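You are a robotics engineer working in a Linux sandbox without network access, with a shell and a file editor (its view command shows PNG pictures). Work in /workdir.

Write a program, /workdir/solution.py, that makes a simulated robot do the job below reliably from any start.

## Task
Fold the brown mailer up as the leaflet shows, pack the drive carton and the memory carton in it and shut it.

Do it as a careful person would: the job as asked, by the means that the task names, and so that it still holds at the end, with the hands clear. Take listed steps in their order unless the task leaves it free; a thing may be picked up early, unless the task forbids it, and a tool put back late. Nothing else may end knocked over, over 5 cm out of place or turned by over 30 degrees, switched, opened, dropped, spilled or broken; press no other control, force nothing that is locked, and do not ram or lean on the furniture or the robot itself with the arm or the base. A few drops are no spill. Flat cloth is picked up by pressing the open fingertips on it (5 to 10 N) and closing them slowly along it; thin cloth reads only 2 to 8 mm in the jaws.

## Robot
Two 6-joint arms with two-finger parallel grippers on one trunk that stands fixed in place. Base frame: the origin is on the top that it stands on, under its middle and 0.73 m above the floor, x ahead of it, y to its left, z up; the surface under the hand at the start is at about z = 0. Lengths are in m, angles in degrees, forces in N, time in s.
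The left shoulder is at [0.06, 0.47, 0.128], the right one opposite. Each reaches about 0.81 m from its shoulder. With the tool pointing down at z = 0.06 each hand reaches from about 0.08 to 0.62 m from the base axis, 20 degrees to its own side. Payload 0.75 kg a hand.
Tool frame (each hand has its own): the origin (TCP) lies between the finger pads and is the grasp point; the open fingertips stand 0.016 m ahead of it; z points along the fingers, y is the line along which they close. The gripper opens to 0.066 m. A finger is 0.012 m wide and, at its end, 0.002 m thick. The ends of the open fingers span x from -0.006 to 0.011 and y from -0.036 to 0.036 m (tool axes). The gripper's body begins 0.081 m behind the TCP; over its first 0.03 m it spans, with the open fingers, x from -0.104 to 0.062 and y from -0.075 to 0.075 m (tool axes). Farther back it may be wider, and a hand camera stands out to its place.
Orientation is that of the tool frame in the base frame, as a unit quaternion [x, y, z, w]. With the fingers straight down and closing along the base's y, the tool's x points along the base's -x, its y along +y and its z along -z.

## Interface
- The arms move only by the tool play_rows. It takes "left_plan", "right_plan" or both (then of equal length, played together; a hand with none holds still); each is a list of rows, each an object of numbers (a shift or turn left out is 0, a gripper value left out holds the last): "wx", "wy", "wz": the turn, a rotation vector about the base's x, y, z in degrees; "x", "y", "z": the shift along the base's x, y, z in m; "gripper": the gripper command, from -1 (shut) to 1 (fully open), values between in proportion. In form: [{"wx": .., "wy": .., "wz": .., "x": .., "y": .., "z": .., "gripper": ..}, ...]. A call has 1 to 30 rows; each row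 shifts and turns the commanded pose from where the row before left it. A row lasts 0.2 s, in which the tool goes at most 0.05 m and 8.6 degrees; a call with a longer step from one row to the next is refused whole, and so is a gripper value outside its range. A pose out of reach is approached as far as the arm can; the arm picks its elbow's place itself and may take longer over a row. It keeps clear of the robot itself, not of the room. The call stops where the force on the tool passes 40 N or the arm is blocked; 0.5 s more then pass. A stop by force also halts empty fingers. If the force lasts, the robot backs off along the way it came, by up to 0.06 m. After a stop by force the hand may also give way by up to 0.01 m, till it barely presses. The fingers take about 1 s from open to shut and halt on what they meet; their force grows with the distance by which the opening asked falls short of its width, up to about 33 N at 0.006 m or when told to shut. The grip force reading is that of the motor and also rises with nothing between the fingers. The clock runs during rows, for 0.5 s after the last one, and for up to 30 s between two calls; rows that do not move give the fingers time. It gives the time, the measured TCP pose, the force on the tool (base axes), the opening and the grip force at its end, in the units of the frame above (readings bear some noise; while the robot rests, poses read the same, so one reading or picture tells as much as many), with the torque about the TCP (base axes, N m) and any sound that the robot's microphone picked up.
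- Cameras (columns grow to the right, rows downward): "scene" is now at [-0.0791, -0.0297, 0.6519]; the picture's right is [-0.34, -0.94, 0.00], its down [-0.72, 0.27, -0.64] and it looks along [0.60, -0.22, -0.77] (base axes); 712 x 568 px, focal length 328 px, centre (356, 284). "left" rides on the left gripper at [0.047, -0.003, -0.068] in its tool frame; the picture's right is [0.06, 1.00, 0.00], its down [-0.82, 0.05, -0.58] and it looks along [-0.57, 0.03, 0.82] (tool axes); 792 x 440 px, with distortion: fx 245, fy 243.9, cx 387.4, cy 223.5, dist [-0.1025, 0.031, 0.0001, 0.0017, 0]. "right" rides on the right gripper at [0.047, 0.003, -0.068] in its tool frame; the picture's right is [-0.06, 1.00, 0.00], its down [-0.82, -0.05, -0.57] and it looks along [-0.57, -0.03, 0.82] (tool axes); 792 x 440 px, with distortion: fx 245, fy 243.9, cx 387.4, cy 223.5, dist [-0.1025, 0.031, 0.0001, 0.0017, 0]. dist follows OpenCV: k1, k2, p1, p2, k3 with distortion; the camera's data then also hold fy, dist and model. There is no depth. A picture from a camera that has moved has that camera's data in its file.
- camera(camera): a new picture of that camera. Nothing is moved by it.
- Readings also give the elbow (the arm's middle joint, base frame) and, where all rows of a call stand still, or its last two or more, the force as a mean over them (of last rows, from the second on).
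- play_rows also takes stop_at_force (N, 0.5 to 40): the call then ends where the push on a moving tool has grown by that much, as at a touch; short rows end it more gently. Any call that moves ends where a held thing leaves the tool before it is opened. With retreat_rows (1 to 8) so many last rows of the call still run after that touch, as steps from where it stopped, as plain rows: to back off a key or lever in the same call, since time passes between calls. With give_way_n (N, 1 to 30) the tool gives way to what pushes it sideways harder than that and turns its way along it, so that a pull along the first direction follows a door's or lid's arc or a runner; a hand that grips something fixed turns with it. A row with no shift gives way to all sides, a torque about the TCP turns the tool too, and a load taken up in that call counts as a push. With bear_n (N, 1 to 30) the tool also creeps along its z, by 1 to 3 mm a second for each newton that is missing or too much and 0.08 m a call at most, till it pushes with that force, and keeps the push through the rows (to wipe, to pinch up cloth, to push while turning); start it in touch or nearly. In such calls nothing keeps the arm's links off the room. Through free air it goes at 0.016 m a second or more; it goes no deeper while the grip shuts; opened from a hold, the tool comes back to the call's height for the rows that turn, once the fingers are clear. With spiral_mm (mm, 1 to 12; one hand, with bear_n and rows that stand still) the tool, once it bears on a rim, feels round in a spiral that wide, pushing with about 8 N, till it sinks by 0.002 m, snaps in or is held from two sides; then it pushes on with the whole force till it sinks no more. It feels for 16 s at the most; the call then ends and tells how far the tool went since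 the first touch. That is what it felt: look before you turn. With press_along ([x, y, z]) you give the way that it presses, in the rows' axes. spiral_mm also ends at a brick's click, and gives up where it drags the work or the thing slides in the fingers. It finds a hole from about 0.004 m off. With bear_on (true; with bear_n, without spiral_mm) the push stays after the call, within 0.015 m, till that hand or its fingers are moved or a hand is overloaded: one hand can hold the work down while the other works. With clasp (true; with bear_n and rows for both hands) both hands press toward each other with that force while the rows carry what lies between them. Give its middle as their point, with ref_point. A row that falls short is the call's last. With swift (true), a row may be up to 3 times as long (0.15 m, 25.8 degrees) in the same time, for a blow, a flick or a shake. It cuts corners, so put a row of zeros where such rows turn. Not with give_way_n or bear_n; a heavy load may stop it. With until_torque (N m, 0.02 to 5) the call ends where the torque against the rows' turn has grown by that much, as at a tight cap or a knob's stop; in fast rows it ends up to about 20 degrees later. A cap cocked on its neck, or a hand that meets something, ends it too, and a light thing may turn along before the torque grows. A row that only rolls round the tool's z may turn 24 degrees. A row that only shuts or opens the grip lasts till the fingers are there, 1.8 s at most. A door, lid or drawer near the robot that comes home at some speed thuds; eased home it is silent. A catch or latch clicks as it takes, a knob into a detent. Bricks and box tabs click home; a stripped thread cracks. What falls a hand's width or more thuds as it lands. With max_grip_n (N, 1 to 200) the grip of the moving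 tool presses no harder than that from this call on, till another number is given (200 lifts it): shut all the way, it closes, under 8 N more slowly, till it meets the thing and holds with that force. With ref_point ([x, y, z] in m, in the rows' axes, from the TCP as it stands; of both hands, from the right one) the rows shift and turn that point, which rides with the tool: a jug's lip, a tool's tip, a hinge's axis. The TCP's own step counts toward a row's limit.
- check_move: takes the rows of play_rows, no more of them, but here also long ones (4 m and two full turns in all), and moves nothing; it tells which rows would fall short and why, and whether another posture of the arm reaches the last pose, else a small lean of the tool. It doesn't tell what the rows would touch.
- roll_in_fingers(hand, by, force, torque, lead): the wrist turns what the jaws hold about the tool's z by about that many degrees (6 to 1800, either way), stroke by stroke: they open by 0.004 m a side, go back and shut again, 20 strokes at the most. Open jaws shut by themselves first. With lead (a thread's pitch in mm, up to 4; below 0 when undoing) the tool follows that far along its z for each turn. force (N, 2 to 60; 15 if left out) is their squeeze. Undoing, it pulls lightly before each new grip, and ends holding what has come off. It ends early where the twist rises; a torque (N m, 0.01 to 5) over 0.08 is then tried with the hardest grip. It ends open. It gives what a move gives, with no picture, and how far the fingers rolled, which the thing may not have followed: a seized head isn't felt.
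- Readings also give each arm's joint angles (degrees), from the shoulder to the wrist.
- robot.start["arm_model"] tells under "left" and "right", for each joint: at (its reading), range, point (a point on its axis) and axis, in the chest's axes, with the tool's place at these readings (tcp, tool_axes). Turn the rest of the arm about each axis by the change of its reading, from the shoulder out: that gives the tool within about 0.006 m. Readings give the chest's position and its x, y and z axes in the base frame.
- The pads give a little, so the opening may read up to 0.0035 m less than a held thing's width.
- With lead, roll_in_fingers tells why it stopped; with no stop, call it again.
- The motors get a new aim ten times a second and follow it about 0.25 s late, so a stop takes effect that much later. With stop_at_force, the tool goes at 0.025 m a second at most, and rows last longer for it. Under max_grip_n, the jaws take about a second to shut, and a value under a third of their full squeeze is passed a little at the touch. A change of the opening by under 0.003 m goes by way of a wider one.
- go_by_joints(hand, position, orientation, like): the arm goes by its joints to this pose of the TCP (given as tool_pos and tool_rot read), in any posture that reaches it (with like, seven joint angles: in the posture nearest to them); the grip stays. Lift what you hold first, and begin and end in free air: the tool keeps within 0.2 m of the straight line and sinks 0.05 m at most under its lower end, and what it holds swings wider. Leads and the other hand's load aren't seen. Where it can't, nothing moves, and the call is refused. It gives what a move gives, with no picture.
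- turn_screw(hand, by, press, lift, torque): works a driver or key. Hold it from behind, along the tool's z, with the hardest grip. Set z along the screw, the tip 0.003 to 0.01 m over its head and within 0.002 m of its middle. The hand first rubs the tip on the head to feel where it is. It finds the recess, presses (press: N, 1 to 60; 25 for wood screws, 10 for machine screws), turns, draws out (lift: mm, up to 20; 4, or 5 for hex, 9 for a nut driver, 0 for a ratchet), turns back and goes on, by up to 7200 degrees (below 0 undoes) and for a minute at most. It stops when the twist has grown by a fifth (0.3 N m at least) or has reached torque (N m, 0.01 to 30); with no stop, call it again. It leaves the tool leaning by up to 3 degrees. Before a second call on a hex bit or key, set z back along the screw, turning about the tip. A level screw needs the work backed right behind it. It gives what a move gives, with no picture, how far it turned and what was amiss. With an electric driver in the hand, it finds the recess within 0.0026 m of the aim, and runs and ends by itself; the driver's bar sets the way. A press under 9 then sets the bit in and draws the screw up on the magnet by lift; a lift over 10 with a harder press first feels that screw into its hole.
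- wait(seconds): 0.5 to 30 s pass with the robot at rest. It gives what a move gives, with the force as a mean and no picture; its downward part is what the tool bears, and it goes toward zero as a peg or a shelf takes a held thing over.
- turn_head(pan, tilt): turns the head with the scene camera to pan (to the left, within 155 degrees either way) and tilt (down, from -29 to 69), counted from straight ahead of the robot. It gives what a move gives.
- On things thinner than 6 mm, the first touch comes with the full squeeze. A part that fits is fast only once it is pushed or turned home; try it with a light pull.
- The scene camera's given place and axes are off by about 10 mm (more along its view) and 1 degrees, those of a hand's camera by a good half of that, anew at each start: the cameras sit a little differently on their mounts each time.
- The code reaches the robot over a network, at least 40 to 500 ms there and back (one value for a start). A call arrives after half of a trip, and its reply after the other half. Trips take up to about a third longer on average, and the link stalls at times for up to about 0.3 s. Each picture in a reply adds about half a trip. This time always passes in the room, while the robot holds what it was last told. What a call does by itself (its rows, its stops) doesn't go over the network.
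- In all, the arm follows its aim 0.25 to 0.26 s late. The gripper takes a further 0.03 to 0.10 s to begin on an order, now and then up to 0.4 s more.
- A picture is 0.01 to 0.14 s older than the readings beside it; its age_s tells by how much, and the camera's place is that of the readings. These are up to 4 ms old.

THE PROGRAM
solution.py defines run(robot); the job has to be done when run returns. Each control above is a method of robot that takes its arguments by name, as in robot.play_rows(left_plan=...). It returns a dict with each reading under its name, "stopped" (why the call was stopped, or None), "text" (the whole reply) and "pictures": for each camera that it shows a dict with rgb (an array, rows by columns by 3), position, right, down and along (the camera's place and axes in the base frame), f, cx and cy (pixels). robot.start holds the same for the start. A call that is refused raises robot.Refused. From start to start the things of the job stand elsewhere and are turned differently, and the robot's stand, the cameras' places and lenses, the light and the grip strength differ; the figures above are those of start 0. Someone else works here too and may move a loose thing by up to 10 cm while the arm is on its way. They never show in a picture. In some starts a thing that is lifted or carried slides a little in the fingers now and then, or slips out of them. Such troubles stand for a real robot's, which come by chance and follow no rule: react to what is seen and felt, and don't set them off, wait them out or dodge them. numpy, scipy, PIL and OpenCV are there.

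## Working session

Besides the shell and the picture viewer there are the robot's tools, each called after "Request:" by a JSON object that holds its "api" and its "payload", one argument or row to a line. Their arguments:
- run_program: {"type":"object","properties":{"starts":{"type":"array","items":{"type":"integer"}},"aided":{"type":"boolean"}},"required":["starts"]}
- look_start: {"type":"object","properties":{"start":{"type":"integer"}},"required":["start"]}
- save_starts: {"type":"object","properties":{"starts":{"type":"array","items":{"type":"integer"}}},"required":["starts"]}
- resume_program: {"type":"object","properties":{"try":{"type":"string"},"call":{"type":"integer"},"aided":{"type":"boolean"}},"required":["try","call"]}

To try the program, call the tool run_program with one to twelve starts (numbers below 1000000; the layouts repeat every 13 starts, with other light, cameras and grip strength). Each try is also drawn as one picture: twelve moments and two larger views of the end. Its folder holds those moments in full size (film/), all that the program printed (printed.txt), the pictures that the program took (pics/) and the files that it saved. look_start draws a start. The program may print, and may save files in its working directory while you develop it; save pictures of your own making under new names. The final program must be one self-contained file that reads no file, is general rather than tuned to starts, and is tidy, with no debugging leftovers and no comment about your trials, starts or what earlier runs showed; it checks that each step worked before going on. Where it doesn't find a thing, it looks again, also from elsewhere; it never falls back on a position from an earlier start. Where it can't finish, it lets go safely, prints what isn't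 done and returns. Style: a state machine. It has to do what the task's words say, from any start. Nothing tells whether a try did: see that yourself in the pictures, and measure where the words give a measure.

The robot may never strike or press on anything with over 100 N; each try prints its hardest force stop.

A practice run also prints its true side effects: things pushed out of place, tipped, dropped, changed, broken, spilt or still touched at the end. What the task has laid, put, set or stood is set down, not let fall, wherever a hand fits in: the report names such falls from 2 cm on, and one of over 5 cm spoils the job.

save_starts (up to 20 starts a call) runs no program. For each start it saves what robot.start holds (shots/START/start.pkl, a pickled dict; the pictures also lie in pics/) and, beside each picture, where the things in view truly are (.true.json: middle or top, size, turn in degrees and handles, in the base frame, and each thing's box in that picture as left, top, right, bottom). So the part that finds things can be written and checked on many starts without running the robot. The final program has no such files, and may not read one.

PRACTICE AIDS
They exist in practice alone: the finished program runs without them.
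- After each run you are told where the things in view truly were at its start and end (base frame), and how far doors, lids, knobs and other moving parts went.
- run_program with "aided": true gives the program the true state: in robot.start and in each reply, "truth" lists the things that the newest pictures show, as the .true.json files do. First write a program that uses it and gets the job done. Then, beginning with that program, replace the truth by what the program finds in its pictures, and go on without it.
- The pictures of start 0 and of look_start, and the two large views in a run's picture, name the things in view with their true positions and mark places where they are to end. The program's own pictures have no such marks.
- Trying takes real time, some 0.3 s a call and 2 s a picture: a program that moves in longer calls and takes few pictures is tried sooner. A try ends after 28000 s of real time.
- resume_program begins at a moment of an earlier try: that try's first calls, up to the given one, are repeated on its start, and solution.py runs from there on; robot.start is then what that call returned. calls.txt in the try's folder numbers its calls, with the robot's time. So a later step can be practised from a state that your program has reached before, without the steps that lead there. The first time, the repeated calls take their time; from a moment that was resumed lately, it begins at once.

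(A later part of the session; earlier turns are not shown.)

```bash
cd /workdir; ls; wc -l src/*.py dev/*.py; cat src/core.py
```

```text
__pycache__
dev
pics
runs
shots
solution.py
src
start0
   41 src/blank.py
  243 src/core.py
   76 src/dev.py
  184 src/stage.py
  155 src/stage_old.py
   21 dev/an1.py
   15 dev/cal1.py
   47 dev/cal2.py
   39 dev/cal3.py
   67 dev/dry.py
   78 dev/fit0.py
   18 dev/fit1.py
   21 dev/fr1.py
   17 dev/fr2.py
   26 dev/gen_cal.py
   23 dev/geo.py
   33 dev/kin.py
   67 dev/lib0.py
   23 dev/m.py
   43 dev/opt.py
   17 dev/rect.py
   15 dev/stiff.py
   25 dev/tips.py
 1294 total
"""Folds a flat mailer into a box, packs two cartons in it and shuts it, with two arms."""
import re

import cv2
import numpy as np
from scipy.ndimage import map_coordinates
from scipy.optimize import least_squares
from scipy.spatial.transform import Rotation

HANDS = ("left", "right")
X, Y, Z = np.eye(3)


class Failed(Exception):
    """A step did not do what it should."""


# ---------------------------------------------------------------- poses (4 x 4 matrices)

def spin(vector):
    """Rotation matrix of a rotation vector in radians."""
    return cv2.Rodrigues(np.asarray(vector, float))[0]


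def spin_of(matrix):
    return Rotation.from_matrix(matrix).as_rotvec()


def pose(position=(0, 0, 0), rotation=np.eye(3)):
    result = np.eye(4)
    result[:3, :3], result[:3, 3] = rotation, position
    return result


def turn(axis, degrees, point=(0, 0, 0)):
    """Turn about an axis through a point."""
    rotation = spin(np.radians(degrees) * np.asarray(axis, float))
    return pose(point - rotation @ point, rotation)


def apply(frame, points):
    return np.asarray(points, float) @ frame[:3, :3].T + frame[:3, 3]


def yaw_of(frame):
    return np.degrees(np.arctan2(frame[1, 0], frame[0, 0]))


def on_table(x, y, yaw):
    return pose((x, y, 0)) @ turn(Z, yaw)


def cos_sin(degrees):
    return np.cos(np.radians(degrees)), np.sin(np.radians(degrees))


def pointing(heading, dip, roll=0):
    """Hand turned to a heading and dipped below level; without roll its jaws close level."""
    level = np.array([[0, 0, 1], [0, 1, 0], [-1, 0, 0]])
    return (turn(Z, heading) @ turn(Y, dip) @ turn(X, roll))[:3, :3] @ level


def between(a, b, share, point):
    """Pose on the way from a to b, along which the given tool point runs straight."""
    rotation = spin(share * spin_of(b[:3, :3] @ a[:3, :3].T)) @ a[:3, :3]
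    return pose(apply(a, point) * (1 - share) + apply(b, point) * share - rotation @ point, rotation)


# ---------------------------------------------------------------- arms

TIP = np.array([0.003, 0, 0.016])
OPEN = 0.066


def jaws(opening):
    """The gripper command for an opening."""
    return float(np.clip(2 * opening / OPEN - 1, -1, 1))


class Arm:
    """Kinematics of one arm, with the errors of its readings and the lag of its soft joints."""
    JOINTS = [0, 1, 3, 4, 5, 6]
    FRICTION = np.radians([0.15, 0.8, 0.65, 0.25, 0.3, 0.15])

    def __init__(self, hand, start):
        model, self.hand = start["arm_model"][hand], hand
        chest = pose(start["chest position"], np.transpose(start["chest axes"]))
        axes = np.array(model["axis"], float)[self.JOINTS] @ chest[:3, :3].T
        self.axes = axes / np.linalg.norm(axes, axis=1)[:, None]
        self.points = apply(chest, np.array(model["point"])[self.JOINTS])
        self.zero = np.radians(model["at"])[self.JOINTS]
        self.range = np.radians(model["range"])[self.JOINTS]
        self.rest = chest @ pose(model["tcp"], Rotation.from_matrix(np.transpose(model["tool_axes"])).as_matrix())
        self.offset = np.zeros(6)       # true joint angles less the read ones
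        self.lag = np.zeros(6)          # read joint angles less the commanded ones, friction aside
        self.sense = np.zeros(6)        # the way each joint last turned
        self.read(start)
        self.command = self.reading
        self.aim = self.joints

    def chain(self, joints):
        """Tool pose and Jacobian."""
        frame, axes, points = np.eye(4), [], []
        for axis, point, angle in zip(self.axes, self.points, joints - self.zero):
            axes.append(frame[:3, :3] @ axis)
            points.append(apply(frame, point))
            frame = frame @ turn(axis, np.degrees(angle), point)
        frame = frame @ self.rest
        return frame, np.c_[np.cross(axes, frame[:3, 3] - points), axes].T

    def solve(self, goal, joints):
        """Joint angles near the given ones that bring the tool to the goal."""
        for _ in range(30):
            frame, jacobian = self.chain(joints)
            error = np.r_[goal[:3, 3] - frame[:3, 3], spin_of(goal[:3, :3] @ frame[:3, :3].T)]
            if np.abs(error).max() < 2e-5:
                break
            step = np.linalg.solve(jacobian.T @ jacobian + 1e-5 * np.eye(6), jacobian.T @ error)
            joints = np.clip(joints + step / max(1, np.abs(step).max() / 0.4), *self.range.T)
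        return joints

    def read(self, reply):
        hand = self.hand
        self.reading = pose(reply[hand + "_tool_pos"], Rotation.from_quat(reply[hand + "_tool_rot"]).as_matrix())
        self.read_joints = self.solve(self.reading, np.radians(reply[hand + "_joint angles"])[self.JOINTS])
        self.opening = reply[hand + "_opening"]
        self.force = np.array(reply[hand + "_wrist_force"])

    @property
    def joints(self):
        return self.read_joints + self.offset

    @property
    def tool(self):
        return self.chain(self.joints)[0]

    @property
    def goal(self):
        return self.chain(self.aim)[0]

    def learn_lag(self):
        """Take the present shortfall of a free hand as the lag to be made up for."""
        commanded = self.solve(self.command, self.read_joints)
        self.lag = self.read_joints - commanded + self.FRICTION * self.sense
        self.aim = self.joints

    def row_to(self, goal, haste):
        """The next row of a plan: it leads the goal by the lag and the friction."""
        joints = self.solve(goal, self.aim)
        self.sense = np.clip(self.sense + np.clip((joints - self.aim) / np.radians(0.12), -haste, haste), -1, 1)
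        self.aim = joints
        command = self.chain(joints - self.offset - self.lag + self.FRICTION * self.sense)[0]
        shift = command[:3, 3] - self.command[:3, 3]
        twist = np.degrees(spin_of(command[:3, :3] @ self.command[:3, :3].T))
        shift /= max(1, np.linalg.norm(shift) / 0.049)
        twist /= max(1, np.linalg.norm(twist) / 8.5)
        self.command = pose(self.command[:3, 3] + shift, spin(np.radians(twist)) @ self.command[:3, :3])
        return dict(zip(("x", "y", "z", "wx", "wy", "wz"), map(float, np.r_[shift, twist])))


class Rig:
    """Both arms, moved in true coordinates."""

    def __init__(self, robot):
        self.robot = robot
        self.arms = {hand: Arm(hand, robot.start) for hand in HANDS}
        self.reply = robot.start

    def call(self, name, **arguments):
        reply = getattr(self.robot, name)(**arguments)
        if "left_tool_pos" in reply:
            self.reply = reply
            for arm in self.arms.values():
                arm.read(reply)
        return reply

    def plan(self, paths, speed, grip, hold):
        """Rows that lead the hands through their poses in step, and the pose that each row is bound for."""
        last = {hand: self.arms[hand].goal for hand in paths}
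        plans, bound = {hand: [] for hand in {*paths, *grip}}, []
        opening = {hand: self.arms[hand].opening for hand in grip}
        for index in range(max(map(len, paths.values()), default=0)):
            goals = {hand: path[min(index, len(path) - 1)] for hand, path in paths.items()}
            shift = max(np.linalg.norm(apply(goals[hand], TIP) - apply(last[hand], TIP)) for hand in paths)
            twist = max(np.linalg.norm(spin_of(goals[hand][:3, :3] @ last[hand][:3, :3].T)) for hand in paths)
            count = int(max(shift / (0.2 * speed), np.degrees(twist) / min(6.5, 2 + 40 * speed))) + 1
            for step in range(1, count + 1):
                bound.append(index)
                for hand in paths:
                    goal = between(last[hand], goals[hand], step / count, TIP)
                    plans[hand].append(self.arms[hand].row_to(goal, haste=40 * speed))
                    if isinstance(grip.get(hand), list):
                        opening[hand] += (grip[hand][min(index, len(grip[hand]) - 1)] - opening[hand]) / (count + 1 - step)
                        plans[hand][-1]["gripper"] = jaws(opening[hand])
            last = goals
        bound += [bound[-1] if bound else 0] * max(hold, not bound)
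        for hand, plan in plans.items():
            plan += [{"x": 0.0} for _ in range(len(bound) - len(plan))]
            if hand in grip and not isinstance(grip[hand], list):
                plan[0]["gripper"] = jaws(grip[hand])
        return plans, bound

    def move(self, paths, speed=0.15, grip=None, free=True, hold=0, again=2, **options):
        """Lead the hands through their lists of poses, going on after a stop so many times.

        Returns why it was stopped for good, or None."""
        grip = grip or {}
        paths = {hand: list(path) if isinstance(path, list) else [path] for hand, path in paths.items()}
        for hand in paths:
            if free is True or hand in (free or ()):
                self.arms[hand].learn_lag()
        plans, bound = self.plan(paths, speed, grip, hold)
        for first in range(0, len(bound), 30):
            rows = {hand + "_plan": plan[first:first + 30] for hand, plan in plans.items()}
            reply = self.call("play_rows", **rows, **options)
            stopped = reply["stopped"] or ("out of reach" if "out of reach" in reply["text"] else None)
            if not stopped:
                continue
            for hand in plans:
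                arm = self.arms[hand]
                arm.command, arm.aim = arm.reading, arm.joints
            row = re.search(r"row (\d+)", stopped)
            if not again or not row:
                return stopped
            index = bound[min(first + int(row[1]), len(bound)) - 1]
            paths = {hand: path[min(index, len(path) - 1):] for hand, path in paths.items()}
            grip = {hand: value[min(index, len(value) - 1):] if isinstance(value, list) else value for hand, value in grip.items()}
            return self.move(paths, 0.7 * speed, grip, False, hold, again - 1, **options)
        return None

    def miss(self, hand, goal):
        return np.linalg.norm(apply(goal, TIP) - apply(self.arms[hand].tool, TIP))

    def place(self, paths, tolerance=0.0015, **options):
        """Move free hands, then correct them until they stand where they should."""
        stopped = self.move(paths, **options)
        goals = {hand: path[-1] if isinstance(path, list) else path for hand, path in paths.items()}
        for _ in range(4):
            off = {hand: goal for hand, goal in goals.items() if self.miss(hand, goal) > tolerance}
            if stopped or not off:
                break
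            stopped = self.move(off)
        return stopped
```

```bash
cd /workdir; cat src/blank.py src/dev.py
```

```text
# ---------------------------------------------------------------- the mailer
# Box frame: origin under the middle of the floor, x toward the front wall, y to the left; mm.
# A side is +1 (left) or -1 (right).

def rectangle(x0, x1, y0, y1):
    return [(x0, y0), (x1, y0), (x1, y1), (x0, y1)]


def panels():
    """Each panel of the flat blank: the panel it hangs on, its crease's axis and place, its outline."""
    table = {
        "floor": (None, X, (0, 0), rectangle(-59, 59, -98, 98)),
        "front": ("floor", -Y, (59, 0), rectangle(59, 122, -95, 95)),
        "back": ("floor", Y, (-59, 0), rectangle(-122, -59, -95, 95)),
        "lid": ("back", Y, (-122, 0), rectangle(-236.3, -122, -86.8, 86.8)),
        "flap": ("lid", Y, (-236.3, 0), rectangle(-294, -236.3, -82, 82)),
    }
    ear = [(62, 95), (120, 95), (120, 124), (105, 149), (62, 149)]
    wing = [(-124, 86.8), (-124, 92), (-132, 111), (-147, 127), (-168, 141), (-212, 141), (-230, 88)]
    for side in (1, -1):
        for name, parent, crease, outline in (
                ("front ear", "front", 95, ear),
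                ("back ear", "back", 95, [(-x, y) for x, y in ear]),
                ("wing", "lid", 86.8, wing),
                ("outer", "floor", 98, rectangle(-59, 59, 98, 161)),
                ("top", ("outer", side), 161, rectangle(-57, 57, 161, 168)),
                ("inner", ("top", side), 168, [(-56, 168), (56, 168), (54, 230), (-54, 230)])):
            table[name, side] = (parent, side * X, (0, side * crease), [(x, side * y) for x, y in outline])
    return table


PANELS = panels()


def folded(name, angles):
    """Carries a panel from the flat blank to where the creases' angles put it (in m)."""
    parent, axis, crease, _ = PANELS[name]
    own = turn(axis, angles.get(name, 0), np.array([*crease, 1.5]) / 1000)
    return own if parent is None else folded(parent, angles) @ own


# ---------------------------------------------------------------- DEV ONLY
import pickle, os, sys
np.set_printoptions(precision=1, suppress=True, linewidth=200)
LOG = open('log.txt', 'w')
def log(*a): print(*a, file=LOG, flush=True)
SHORT = {'front wall':'F','back wall':'B','lid':'Lid','tuck flap':'Flap'}
def short(n):
    n = n[13:]
    if n in SHORT: return SHORT[n]
    w = n.split(); s = {'left': 'r', 'right': 'l'}.get(w[0])
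    return (s + '.' + {'inner wall':'in','wall top':'top','outer wall':'S','front ear':'fe','back ear':'be'}.get(' '.join(w[1:]), ' '.join(w[1:]))) if s else n
class DevRig(Rig):
    n = 0; truth = []; box = np.eye(4)
    def call(self, name, **a):
        r = Rig.call(self, name, **a); self.n += 1
        if r.get('truth'): self.truth = r['truth']
        s = [l for l in r['text'].split('\n') if 'lick' in l or 'sound' in l or 'hear' in l or 'commanded' in l or 'reach' in l]
        if r['stopped'] or s: log(self.n, '!!', r['stopped'] or '', s if not r['stopped'] else [l for l in s if r['stopped'][:20] not in l])
        return r
    def st(self, tag, hands=HANDS):
        inv = np.linalg.inv(self.box); out = []
        for h in hands:
            a = self.arms[h]; p = apply(inv @ a.tool, TIP) * 1e3; g = apply(inv @ a.goal, TIP) * 1e3
            out += [h[0].upper(), p, 'e', p - g, 'F', (a.force @ self.box[:3, :3]).round().astype(int), 'o%.1f' % (a.opening * 1e3)]
        log(self.n, tag, *out)
    def q(self, h): log('   q', h, np.degrees(self.arms[h].joints).round())
    def see(self, *cams):
        for c in cams or ['scene']:
            r = self.call('camera', camera=c)
        log(self.n, 'see', ' '.join('%s=%.0f' % (short(t['name']), t['now']) for t in self.truth if abs(t.get('now', 0)) > 1.4), *['box %d %d %d y%d t%d' % (*np.round(np.array(t['centre']) * 1e3), t['yaw'] - 90, t['tilt']) for t in self.truth if t['name'] == 'brown mailer'])
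        self.save(self.n, True)
        return r['pictures'][c]
    def true_box(self):
        d = {t['name']: t for t in self.truth}; m = d['brown mailer']; self.box = on_table(*m['centre'][:2], m['yaw'] - 90)
        if all('brown mailer %s outer wall' % s in d for s in ('left', 'right')):
            a, b = (np.array(d['brown mailer %s outer wall' % s]['pivot']) for s in ('left', 'right')); self.box = on_table(*m['centre'][:2], np.degrees(np.arctan2(*(b - a)[1::-1])) - 90)
        return self.box
    def save(self, tag, quiet=False):
        pickle.dump({**{k: v for k, v in self.__dict__.items() if k not in ('robot', 'reply')}, 'arms': {h: a.__dict__ for h, a in self.arms.items()}}, open('ck_%s.pkl' % tag, 'wb'))
        if not quiet: log(self.n, 'CHECKPOINT', tag)
    @classmethod
    def load(cls, robot, run, tag):
        import glob
        self = cls.__new__(cls); self.__dict__.update(pickle.load(open(glob.glob('/workdir/runs/%03d_*/ck_%s.pkl' % (run, tag))[0], 'rb'))); self.robot = robot
        for h, d in self.arms.items(): self.arms[h] = Arm.__new__(Arm); self.arms[h].__dict__.update(d)
        return self
def cal8(rig):
    for h, o in (('left', [-0.3,0.8,-0.9,-1.1,2.5,-0.3]), ('right', [-0.2,0.4,-0.5,-0.4,1.0,-2.5])):
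        rig.arms[h].offset = np.radians(o); rig.arms[h].aim = rig.arms[h].joints
def at(frame, position, rotation, point=TIP):
    return frame @ pose(np.asarray(position, float) / 1e3 - rotation @ point, rotation)
def finger(side, opening=OPEN): return TIP + [0, side * (opening / 2 + 0.001), 0]
def Fw(a, s=1): return turn(-s * Y, a, np.array([s * 59, 0, 1.5]))
def Ear(a, e, s=1, side=-1): return Fw(a, s) @ turn(side * X, e, np.array([0, side * 95, 1.5]))
def Sw(a, side=-1): return turn(side * X, a, np.array([0, side * 98, 1.5]))
def Roll(a, r, side=-1): return Sw(a, side) @ turn(side * X, r / 2, np.array([0, side * 161, 1.5])) @ turn(side * X, r / 2, np.array([0, side * 168, 1.5]))

def drag_to(g, x, y, yaw):
    g.see(); B = g.true_box()
    def both(B, z): return {'left': at(B, (0, 75, z), pointing(-80 - yaw_of(B) * .7, 66)), 'right': at(B, (0, -75, z), pointing(80 - yaw_of(B) * .7, 66))}
    for i in range(6):
        d = np.array([x - B[0, 3], y - B[1, 3], yaw - yaw_of(B)])
        if np.all(np.abs(d) < [.008, .008, 3]): break
        G = on_table(*(np.array([B[0, 3], B[1, 3], yaw_of(B)]) + 1.25 * d))
        g.place(both(B, 25), tolerance=.004, grip={'left': 0, 'right': 0}); g.move(both(B, -2), speed=.04); g.move(both(G, -2), speed=.05, free=False); g.move(both(G, 25), speed=.05, free=False); g.see(); B = g.true_box()
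    return B

def sync(g, *hands):
    for h in hands: a = g.arms[h]; a.command, a.aim = a.reading, a.joints
def rows(v, n): return [dict(zip('xyz', map(float, v)))] * n
DRY = 'dry' in os.getcwd()
MIR = np.diag([1., -1, 1, 1])
def mir(T, side): return T if side < 0 else MIR @ T @ MIR
I4 = np.eye(4)
```

```bash
cd /workdir; cat src/stage.py
```

```text
def drag_to(g, x, y, yaw):
    g.see(); B = g.true_box()
    def both(B, z): return {'left': at(B, (0, 84, z), pointing(-80 - yaw_of(B) * .7, 62)), 'right': at(B, (0, -84, z), pointing(80 - yaw_of(B) * .7, 62))}
    for i in range(4):
        d = np.array([x - B[0, 3], y - B[1, 3], yaw - yaw_of(B)])
        if np.all(np.abs(d) < [.015, .015, 7]): break
        G = on_table(*(np.array([B[0, 3], B[1, 3], yaw_of(B)]) + 1.3 * d))
        g.place(both(B, 25), tolerance=.004, grip={'left': 0, 'right': 0}); g.move(both(B, -2), speed=.04); g.move(both(G, -2), speed=.05, free=False); g.move(both(G, 25), speed=.05, free=False); g.see()
        if DRY: g.box = on_table(x, y, yaw)
        B = g.true_box()
    return B

V = lambda d: pointing(180, d, -90)
def ang(g, name): return [t['now'] for t in g.truth if t['name'].endswith(name)][0] if not DRY else 40
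def front_up(g, pre=24, dip=66):
    B = g.true_box(); RH = pointing(90, 55, 90); lo = finger(1); RL = pointing(-149, dip, -90); n = np.array([*cos_sin(31), 0]); E = np.array([112., 137, 0]); EAR = ('front ear', 1); arm = g.arms['left']
    g.move({'right': at(B, (-40, -60, 60), RH), 'left': at(B, (90, 170, 80), pointing(-120, 75, -45))}, grip={'left': .066, 'right': 0})
    g.move({'right': at(B, (-35, 40, 30), RH), 'left': at(B, E + 12 * n + 50 * Z, RL, lo)})
    for attempt in range(3):
        radial = (apply(B, E / 1e3) - arm.points[0]) * [1, 1, 0] @ B[:3, :3]; radial /= np.linalg.norm(radial); push = -pre * (n - .6 * (n @ radial) * radial)
        g.place({'right': at(B, (-33, 50, 20), RH), 'left': at(B, E + 10 * n + 12 * Z, RL, lo)}, tolerance=.003)
        g.move({'right': at(B, (-33, 45, -15), RH), 'left': at(B, E + 10 * n - 8 * Z, RL, lo)}, speed=.04); g.st('land')
        g.move({'left': at(B, E + push - 5 * Z, RL, lo)}, speed=.04, free=False); g.st('edge')
        g.move({'left': [at(B, apply(folded(EAR, {EAR: a, 'front': a / 4}), E / 1e3) * 1e3 + push, RL, lo) for a in (15, 30, 42)]}, speed=.03, free=False); g.st('rod', ['left']); g.see()
        g.move({'left': at(B, E + 20 * n + 35 * Z, RL, lo), 'right': at(B, (-33, 45, 20), RH)}, speed=.06, free=False); g.see(); B = g.true_box()
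        if ang(g, 'right front ear') > 15: break
    held = at(I4, (88, 105, 1.5), pointing(-120, 0, -90))
    P = lambda f: B @ folded(EAR, {EAR: min(80, 58 + f * .4), 'front': f}) @ held
    R = folded(EAR, {EAR: 58})[:3, :3] @ held[:3, :3]
    g.place({'left': [at(B, (112, 165, 30), R, lo), at(B, (105, 160, 6), R, lo)], 'right': at(B, (0, -15, 20), RH)}, tolerance=.003); g.st('before')
    g.move({'right': at(B, (0, -20, -15), RH)}, speed=.05)
    g.move({'left': [at(B, (98, 135, 5), R, lo), at(B, (87, 102, 8), R, lo)]}, speed=.05); g.st('under'); g.see('left', 'scene')
    g.move({'left': P(0)}, speed=.025, grip={'left': 0}, free=False, hold=4); g.st('ear'); g.see('left', 'scene')
    for f in (30, 60, 85):
        g.move({'left': [P(f - 15), P(f)]}, speed=.06, free=False); g.st('lift%d' % f); g.see()
    g.call('wait', seconds=3)
    g.move({'left': P(55)}, speed=.06, free=False); g.move({'left': P(55)}, grip={'left': .03}, free=False, hold=2)
    g.move({'left': P(55) @ pose((0, 0, -.07))}, speed=.08, free=False)
    g.move({'right': at(B, (0, -25, 40), RH)}, speed=.06, free=False); g.move({'right': at(B, (-40, -150, 120), pointing(40, 70)), 'left': at(B, (80, 100, 120), V(90))}); g.see()

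HAND = {1: 'left', -1: 'right'}
def S(g, side, p, R, point=TIP, frame=None):
    T = at(I4, p, R, point)
    return (g.box if frame is None else frame) @ (T if side > 0 else MIR @ T @ MIR)

def ears(g, side, F=90, Bk=73, start=-25, which='fb'):
    h = HAND[side]
    for name, wall, a, sx in (('front ear', 'front', F, 1), ('back ear', 'back', Bk, -1)):
        if name[0] not in which: continue
        def tip(e, r=38): return apply(folded((name, 1), {wall: a, (name, 1): e}), np.array([sx * 96, 95 + r, -3]) / 1e3) * 1e3
        R = lambda e: pointing(-90, 45, -90) if sx > 0 else pointing(-100 - (Bk > 70) * 25 * np.clip(e / 90, 0, 1), 42, -90)
        e0 = start
        g.place({h: [S(g, side, tip(e0, 75) + [0, 0, 15], R(0)), S(g, side, tip(e0), R(0))]}, tolerance=.004, grip={h: 0})
        g.move({h: [S(g, side, tip(e), R(e)) for e in (0, 30, 60, 90, 120, 150)]}, speed=.08); g.place({h: S(g, side, tip(150), R(150))}, tolerance=.004); g.st(name); g.see()
        g.move({h: [S(g, side, tip(100), R(100)), S(g, side, (sx * 25, 170, 50), R(0))]}, speed=.1, free=False); g.see()


def grab(g, side, y=45, dip=72, x=86):
    h = HAND[side]; R = pointing(-90, dip, 0); up = np.array([0, *cos_sin(dip)]); g.true_box()
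    g.place({h: [S(g, side, (x, y, 4) + 85 * up, R), S(g, side, (x, y, 4) + 50 * up, R)]}, grip={h: .066}, tolerance=.003); g.move({h: S(g, side, (x, y, 4), R)}, speed=.06)
    g.move({h: S(g, side, (57, y, 4), R)}, speed=.025, grip={h: 0}, free=False, hold=4); g.st('pinch'); g.see(); B = g.true_box()
    g.held = np.linalg.inv(B) @ g.arms[h].tool; g.holder = h; g.W = B @ pose((-.059, 0, 0)); g.post = (0, 90, 0)
def posture(W, b, F=90, lift=0):
    box = W @ pose((.059, 0, lift / 1e3)) @ turn(-Y, b, (-.059, 0, .0015))
    return box, box @ turn(-Y, F - 90, (.059, 0, .0015))
def holder_path(g, b, F=90, lift=0, W=None, n=6):
    W = g.W if W is None else W; path = []
    for s in np.linspace(0, 1, n + 1)[1:]:
        g.box, T = posture(between(g.W, W, s, np.zeros(3)), *(np.array(g.post) * (1 - s) + s * np.array([b, F, lift]))); path.append(T @ g.held)
    g.W, g.post = W, (b, F, lift)
    return path
def tip_to(g, *a, speed=.1, **k):
    g.move({g.holder: holder_path(g, *a, **k)}, speed=speed, free=False, hold=1); g.st('tip%s' % (g.post,), [g.holder]); g.see()
def back_up(g, side):
    w = HAND[-side]; tip_to(g, 0, W=on_table(.29, .06, 0), n=2); H = pointing(-30, 50, -30); B = g.box
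    g.place({w: [S(g, -side, (-114, 130, 90), H), S(g, -side, (-114, 80, 20), H)]}, grip={w: 0}, tolerance=.003); g.move({w: S(g, -side, (-112, 82, -12), H)}, speed=.04); g.st('hold')
    tip_to(g, 50, 50, 0, n=3); tip_to(g, 95, 30, -8, n=3)
    g.move({w: [S(g, -side, p, H, frame=B) for p in ((-118, 84, 10), (-170, 140, 20), (-150, 230, 90))]}, speed=.08, free=False); g.see()
    tip_to(g, 122, 30, -10, n=3); tip_to(g, 60, 50, 0, W=on_table(.31, .06, 0), n=3); tip_to(g, 0, 90, 0, n=4); tip_to(g, 0, W=on_table(.24, .06, 0), n=2)
def T(g, side, p, head, dip, op=0, f=0, roll=0):
    R = pointing(head, dip, roll); R = g.W[:3, :3] @ (R if side > 0 else (MIR @ pose(rotation=R) @ MIR)[:3, :3])
    point = finger(f * side, op / 1e3) if f else TIP
    return pose(apply(g.box, np.array(p) * [1, side, 1] / 1e3) - R @ point, R)
def stroke(g, side, table, tag, speed=.06, other=None, see=True, free=False, place=False, **k):
    h = HAND[side]; paths = {h: [T(g, side, *r) for r in table]}
    if other is not None: paths[HAND[-side]] = other
    r = (g.place if place else g.move)(paths, speed=speed, grip={h: [(r[3] if len(r) > 3 else 0) / 1e3 for r in table]}, free=[h] if free or place else False, **k)
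    a = g.arms[h]; m = np.array([1, side, 1]) * 1e3
    log(g.n, tag, 'A', apply(np.linalg.inv(g.box) @ a.tool, finger(side, a.opening)) * m, 'B', apply(np.linalg.inv(g.box) @ a.tool, finger(-side, a.opening)) * m, 'F', (a.force @ g.box[:3, :3] * m / 1e3).round(), *([np.degrees(a.joints).round()] if DRY else []))
    if see: g.see()
    return r
def arc(S, x=35, r=50, off=6): c, s = cos_sin(S); return (x, 98 + r * c + off * s, 1.5 + r * s - off * c)
def raise3(g, side):
    stroke(g, side, [((100, 220, 40), -100, 60), ((100, 220, -30), -115, 60), ((35, 200, -25), -115, 60)], 'behind', speed=.15, place=True, tolerance=.004, see=False)
    stroke(g, side, [(arc(S, 38, 100), -115, 60) for S in (0, 20)], 'up20')
    stroke(g, side, [(arc(S, 38, 100), -115, 60) for S in (40,)], 'up40')
    stroke(g, side, [(arc(S, 35, r), -105, 50) for S, r in ((60, 95), (85, 85))], 'up85')
def look(g):
    """dev: the box's pose from the truth"""
    if DRY: return
    m = [t for t in g.truth if t['name'] == 'brown mailer'][0]
    g.box = pose(m['centre']) @ turn(Z, m['yaw'] - 90) @ turn(-Y, m['tilt']) @ pose((0, 0, -.0015))
    g.W = on_table(*apply(g.box, (-.059, 0, .0015))[:2], m['yaw'] - 90)
def AB(a, b, x=-5, dip=22):
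    d = np.subtract(a, b); return ((x, *b), np.degrees(np.arctan2(d[1], d[0])), dip, np.hypot(*d) - 2, -1)
def roll3(g, side):
    stroke(g, side, [((20, 190, 40), -95, 55, 50), ((20, 200, 40), -70, 68, 50), ((0, 200, 40), -35, 55, 50), AB((212, 26), (172, 58), dip=30)], 'ready', speed=.15, place=True, tolerance=.003)
    stroke(g, side, [AB((174, 39), (135, 72), dip=27), AB((139, 45), (102, 81))], 'side')
    stroke(g, side, [AB((122, 48), (85, 84))], 'push', speed=.04)
    stroke(g, side, [AB((102, 50), (64, 85))], 'push', speed=.04)
    stroke(g, side, [AB((100, 46), (54, 72))], 'over', speed=.04)
    stroke(g, side, [AB((100, 38), (54, 56))], 'over', speed=.04)
    stroke(g, side, [AB((100, 25), (63, 35), -12, 26)], 'down', speed=.04)
    stroke(g, side, [AB((101, 12), (76, 12), -18, 28)], 'in', speed=.04, place=True, tolerance=.002)
    stroke(g, side, [AB((101, 22), (84, 22), -18, 28)], 'draw', speed=.015)
    stroke(g, side, [AB((101, 32), (88.5, 32), -18, 28)], 'draw', speed=.015)
def take_over(g, side):
    h, o = HAND[side], HAND[-side]
    stroke(g, side, [((-10, 94.5, 14), 0, 30, 24)], 'astride', place=True, see=False); g.move({}, grip={h: 0}, hold=5)
    g.move({}, grip={o: .04}, hold=3); g.see(); look(g)
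    g.held = np.linalg.inv(g.box) @ g.arms[h].tool; g.holder = h; g.post = (90, 90, 0)
    g.move({o: g.arms[o].goal @ pose((0, 0, -.08))}, speed=.08); g.move({o: T(g, -side, (90, 170, 110), -40, 55)}, grip={o: 0})
def thing(g, name):
    if DRY: return on_table(*{'d': (.315, -.391), 'm': (.216, -.375)}[name[0]], 81)
    t = [t for t in g.truth if t['name'] == name][0]; return pose(t['centre']) @ turn(Z, t['yaw'])
def pack(g, name, length, width, y):
    h = 'right'; C = thing(g, name); C[2, 3] = 0; D = pointing(0, 90); B = g.box
    g.place({h: [at(C, (15, 0, 130), D), at(C, (15, 0, 40), D)]}, grip={h: .066}); g.see('right', 'scene')
    g.move({h: at(C, (15, 0, 9), D)}, speed=.06); g.move({}, grip={h: 0}, hold=5); g.st('grip', [h])
    x = -57.5 + length / 2 + 15 + (115 - length) / 2
    g.place({h: [at(C, (15, 0, 120), D), at(B, (x + 25, -150, 125), pointing(25, 90)), at(B, (x + 15, y, 100), D), at(B, (x, y, 82), D)]}); g.st('over', [h]); g.see('right', 'scene')
    g.move({h: at(B, (x, y, 40), D)}, speed=.05); g.place({h: at(B, (x - 3, y, 12), D)}, speed=.05); g.st('down', [h]); g.see('right')
    g.move({}, grip={h: width / 1e3 + .006}, hold=4); g.move({h: [at(B, (x, y, 50), D), at(B, (x + 15, y, 110), D)]}, speed=.08); g.see('right')
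    if not DRY: log(name, apply(np.linalg.inv(B), thing(g, name)[:3, 3]) * 1e3)
def on_wing(g, side, w, l, B=84, s=75, d=31, beta=10, back=0):
    c, n = cos_sin(beta); R = np.array([[n, 0, c], [c, 0, -n], [0, 1, 0]])
    T = folded(('wing', 1), {'back': B, 'lid': l, ('wing', 1): w}) @ at(I4, (-122 - s, 86.8 + d, 1.5), R) @ pose((0, 0, -back / 1e3))
    return g.box @ (T if side > 0 else MIR @ T @ MIR)
def wings(g, end=50):
    both = lambda rows: {HAND[s]: [on_wing(g, s, *r[:3], **(r[3] if len(r) > 3 else {})) for r in rows] for s in (1, -1)}
    g.place(both([(0, 0, 84, dict(back=110, d=60)), (0, 0, 84, dict(back=45))]), grip={h: .04 for h in HANDS}, tolerance=.003); g.st('above'); g.see()
    g.place(both([(0, 0, 84)]), speed=.08, tolerance=.003); g.move({}, grip={h: 0 for h in HANDS}, hold=5); g.st('pinch'); g.see()
    for w in (50, 94):
        g.move(both([(w - 25, 0, 84), (w, 0, 84)]), speed=.08, free=False, hold=1); g.st('wing%d' % w); g.see()
    for l in (20, 35, end):
        g.move(both([(94 if l < 40 else 91, l, 88)]), speed=.06, free=False, hold=1); g.st('lid%d' % l); g.see()
    g.move({}, grip={h: .012 for h in HANDS}, hold=3); g.see()
    g.move(both([(90, end, 88, dict(back=60))]), speed=.06, free=False); g.st('off'); g.see()
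def on_flap(g, side, a, l, B=86, d=38, y=66, lean=10, back=0):
    c, n = cos_sin(lean); R = np.array([[c, 0, -n], [-n, 0, -c], [0, 1, 0]])
    T = folded('flap', {'back': B, 'lid': l, 'flap': a}) @ at(I4, (-236.3 - d, y, 1.5), R) @ pose((0, 0, -back / 1e3))
    return g.box @ (T if side > 0 else MIR @ T @ MIR)
def flap(g, side, l0):
    h = HAND[side]
    g.place({h: [on_flap(g, side, 0, l0, back=110), on_flap(g, side, 0, l0, back=45)]}, grip={h: .05}, tolerance=.003); g.see()
    g.place({h: on_flap(g, side, 0, l0)}, speed=.08, tolerance=.003); g.move({}, grip={h: 0}, hold=5); g.st('pinch', [h]); g.see()
    for a, l in ((50, 36), (100, 43)):
        g.move({h: [on_flap(g, side, a - 25, l - 5), on_flap(g, side, a, l)]}, speed=.08, free=False, hold=1); g.st('flap%d' % a, [h]); g.see()
    g.move({h: on_flap(g, side, 55, 34)}, speed=.08, free=False); g.move({}, grip={h: .04}, hold=3); g.see()
    g.move({h: on_flap(g, side, 55, 34, back=50)}, speed=.08); g.see()
def on_lid(side, l, s, y, off=0, B=88): return apply(folded('lid', {'back': B, 'lid': l}), np.array([-122 - s, y, -off]) / 1e3) * 1e3
def by_flap(a, l, d=35, y=20, off=0, B=88): return apply(folded('flap', {'back': B, 'lid': l, 'flap': a}), np.array([-236.3 - d, y, -off]) / 1e3) * 1e3
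def off_wing(g, side, l):
    h = HAND[side]; T0 = g.arms[h].goal; g.move({}, grip={h: .036}, hold=3); T1 = T0 @ pose((0, 0, -.038))
    g.move({h: T1}, speed=.06, free=False); g.move({h: pose(side * .07 * g.box[:3, 1]) @ T1}); g.see()
def shut(g, l=56):
    h = 'left'; k = dict(B=87, y=69, lean=15); off_wing(g, 1, l)
    g.place({h: [S(g, 1, (70, 190, 160), pointing(-130, 30)), on_flap(g, 1, 0, l, back=80, **k), on_flap(g, 1, 0, l, back=40, **k)]}, grip={h: .05}, tolerance=.003); g.see()
    g.place({h: on_flap(g, 1, 0, l, **k)}, speed=.08, tolerance=.003); g.move({}, grip={h: 0}, hold=5); g.st('pinch'); g.see()
    off_wing(g, -1, l); R1, R2 = pointing(-70, 55), pointing(-130, 42)
    lid = lambda l, s, o: S(g, -1, on_lid(-1, l, s, 0, o, 87), R1)
    g.place({'right': [S(g, -1, (60, 170, 190), pointing(-120, 55)), lid(l, 45, 70), lid(l, 45, 12)]}, grip={'right': 0}); g.place({'right': lid(l - 3, 45, 1)}, speed=.04); g.st('on lid'); g.see()
    g.move({h: [on_flap(g, 1, a, l - 3, **k) for a in (20, 40, 60, 75, 88)]}, speed=.08, free=False, hold=1); g.st('flap', [h]); g.see()
    g.move({h: [on_flap(g, 1, a, l - 3, **k) for a in (65, 48)]}, speed=.08, free=False); g.move({}, grip={h: .04}, hold=3); g.see()
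    g.move({h: on_flap(g, 1, 48, l - 3, back=45, **k)}, speed=.08); g.see()
    tip = lambda a, l, d, o: S(g, 1, by_flap(a, l, d, 0, o, 87), R2)
    g.place({h: [S(g, 1, (70, 110, 190), pointing(-110, 30)), tip(47, l - 3, 38, 40), tip(47, l - 3, 38, 12)]}, grip={h: 0}, tolerance=.003); g.see()
    for a in (80, 115):
        g.move({h: [tip(a - 17, l - 3, 38, 1), tip(a, l - 3, 38, 1)]}, speed=.05, hold=1, free=False); g.st('tuck'); g.see()
    g.move({h: [tip(115, 63, 32, 1), tip(110, 73, 20, 1)], 'right': [lid(63, 45, -1), lid(73, 45, -2)]}, speed=.03, free=False, hold=2); g.st('in'); g.see()
    g.place({h: [tip(110, 73, 20, 25), S(g, 1, (60, 30, 135), R2), S(g, 1, (35, 30, 110), pointing(-110, 55))]}, tolerance=.004); g.see()
    g.move({h: S(g, 1, (38, 30, 56), pointing(-110, 55))}, speed=.04, hold=3); g.st('press'); g.see()
    g.move({h: S(g, 1, (20, 100, 150), pointing(-110, 55)), 'right': S(g, -1, (-20, 130, 150), R1)}, speed=.08, free=False); g.call('wait', seconds=3); g.see('left', 'scene')
```

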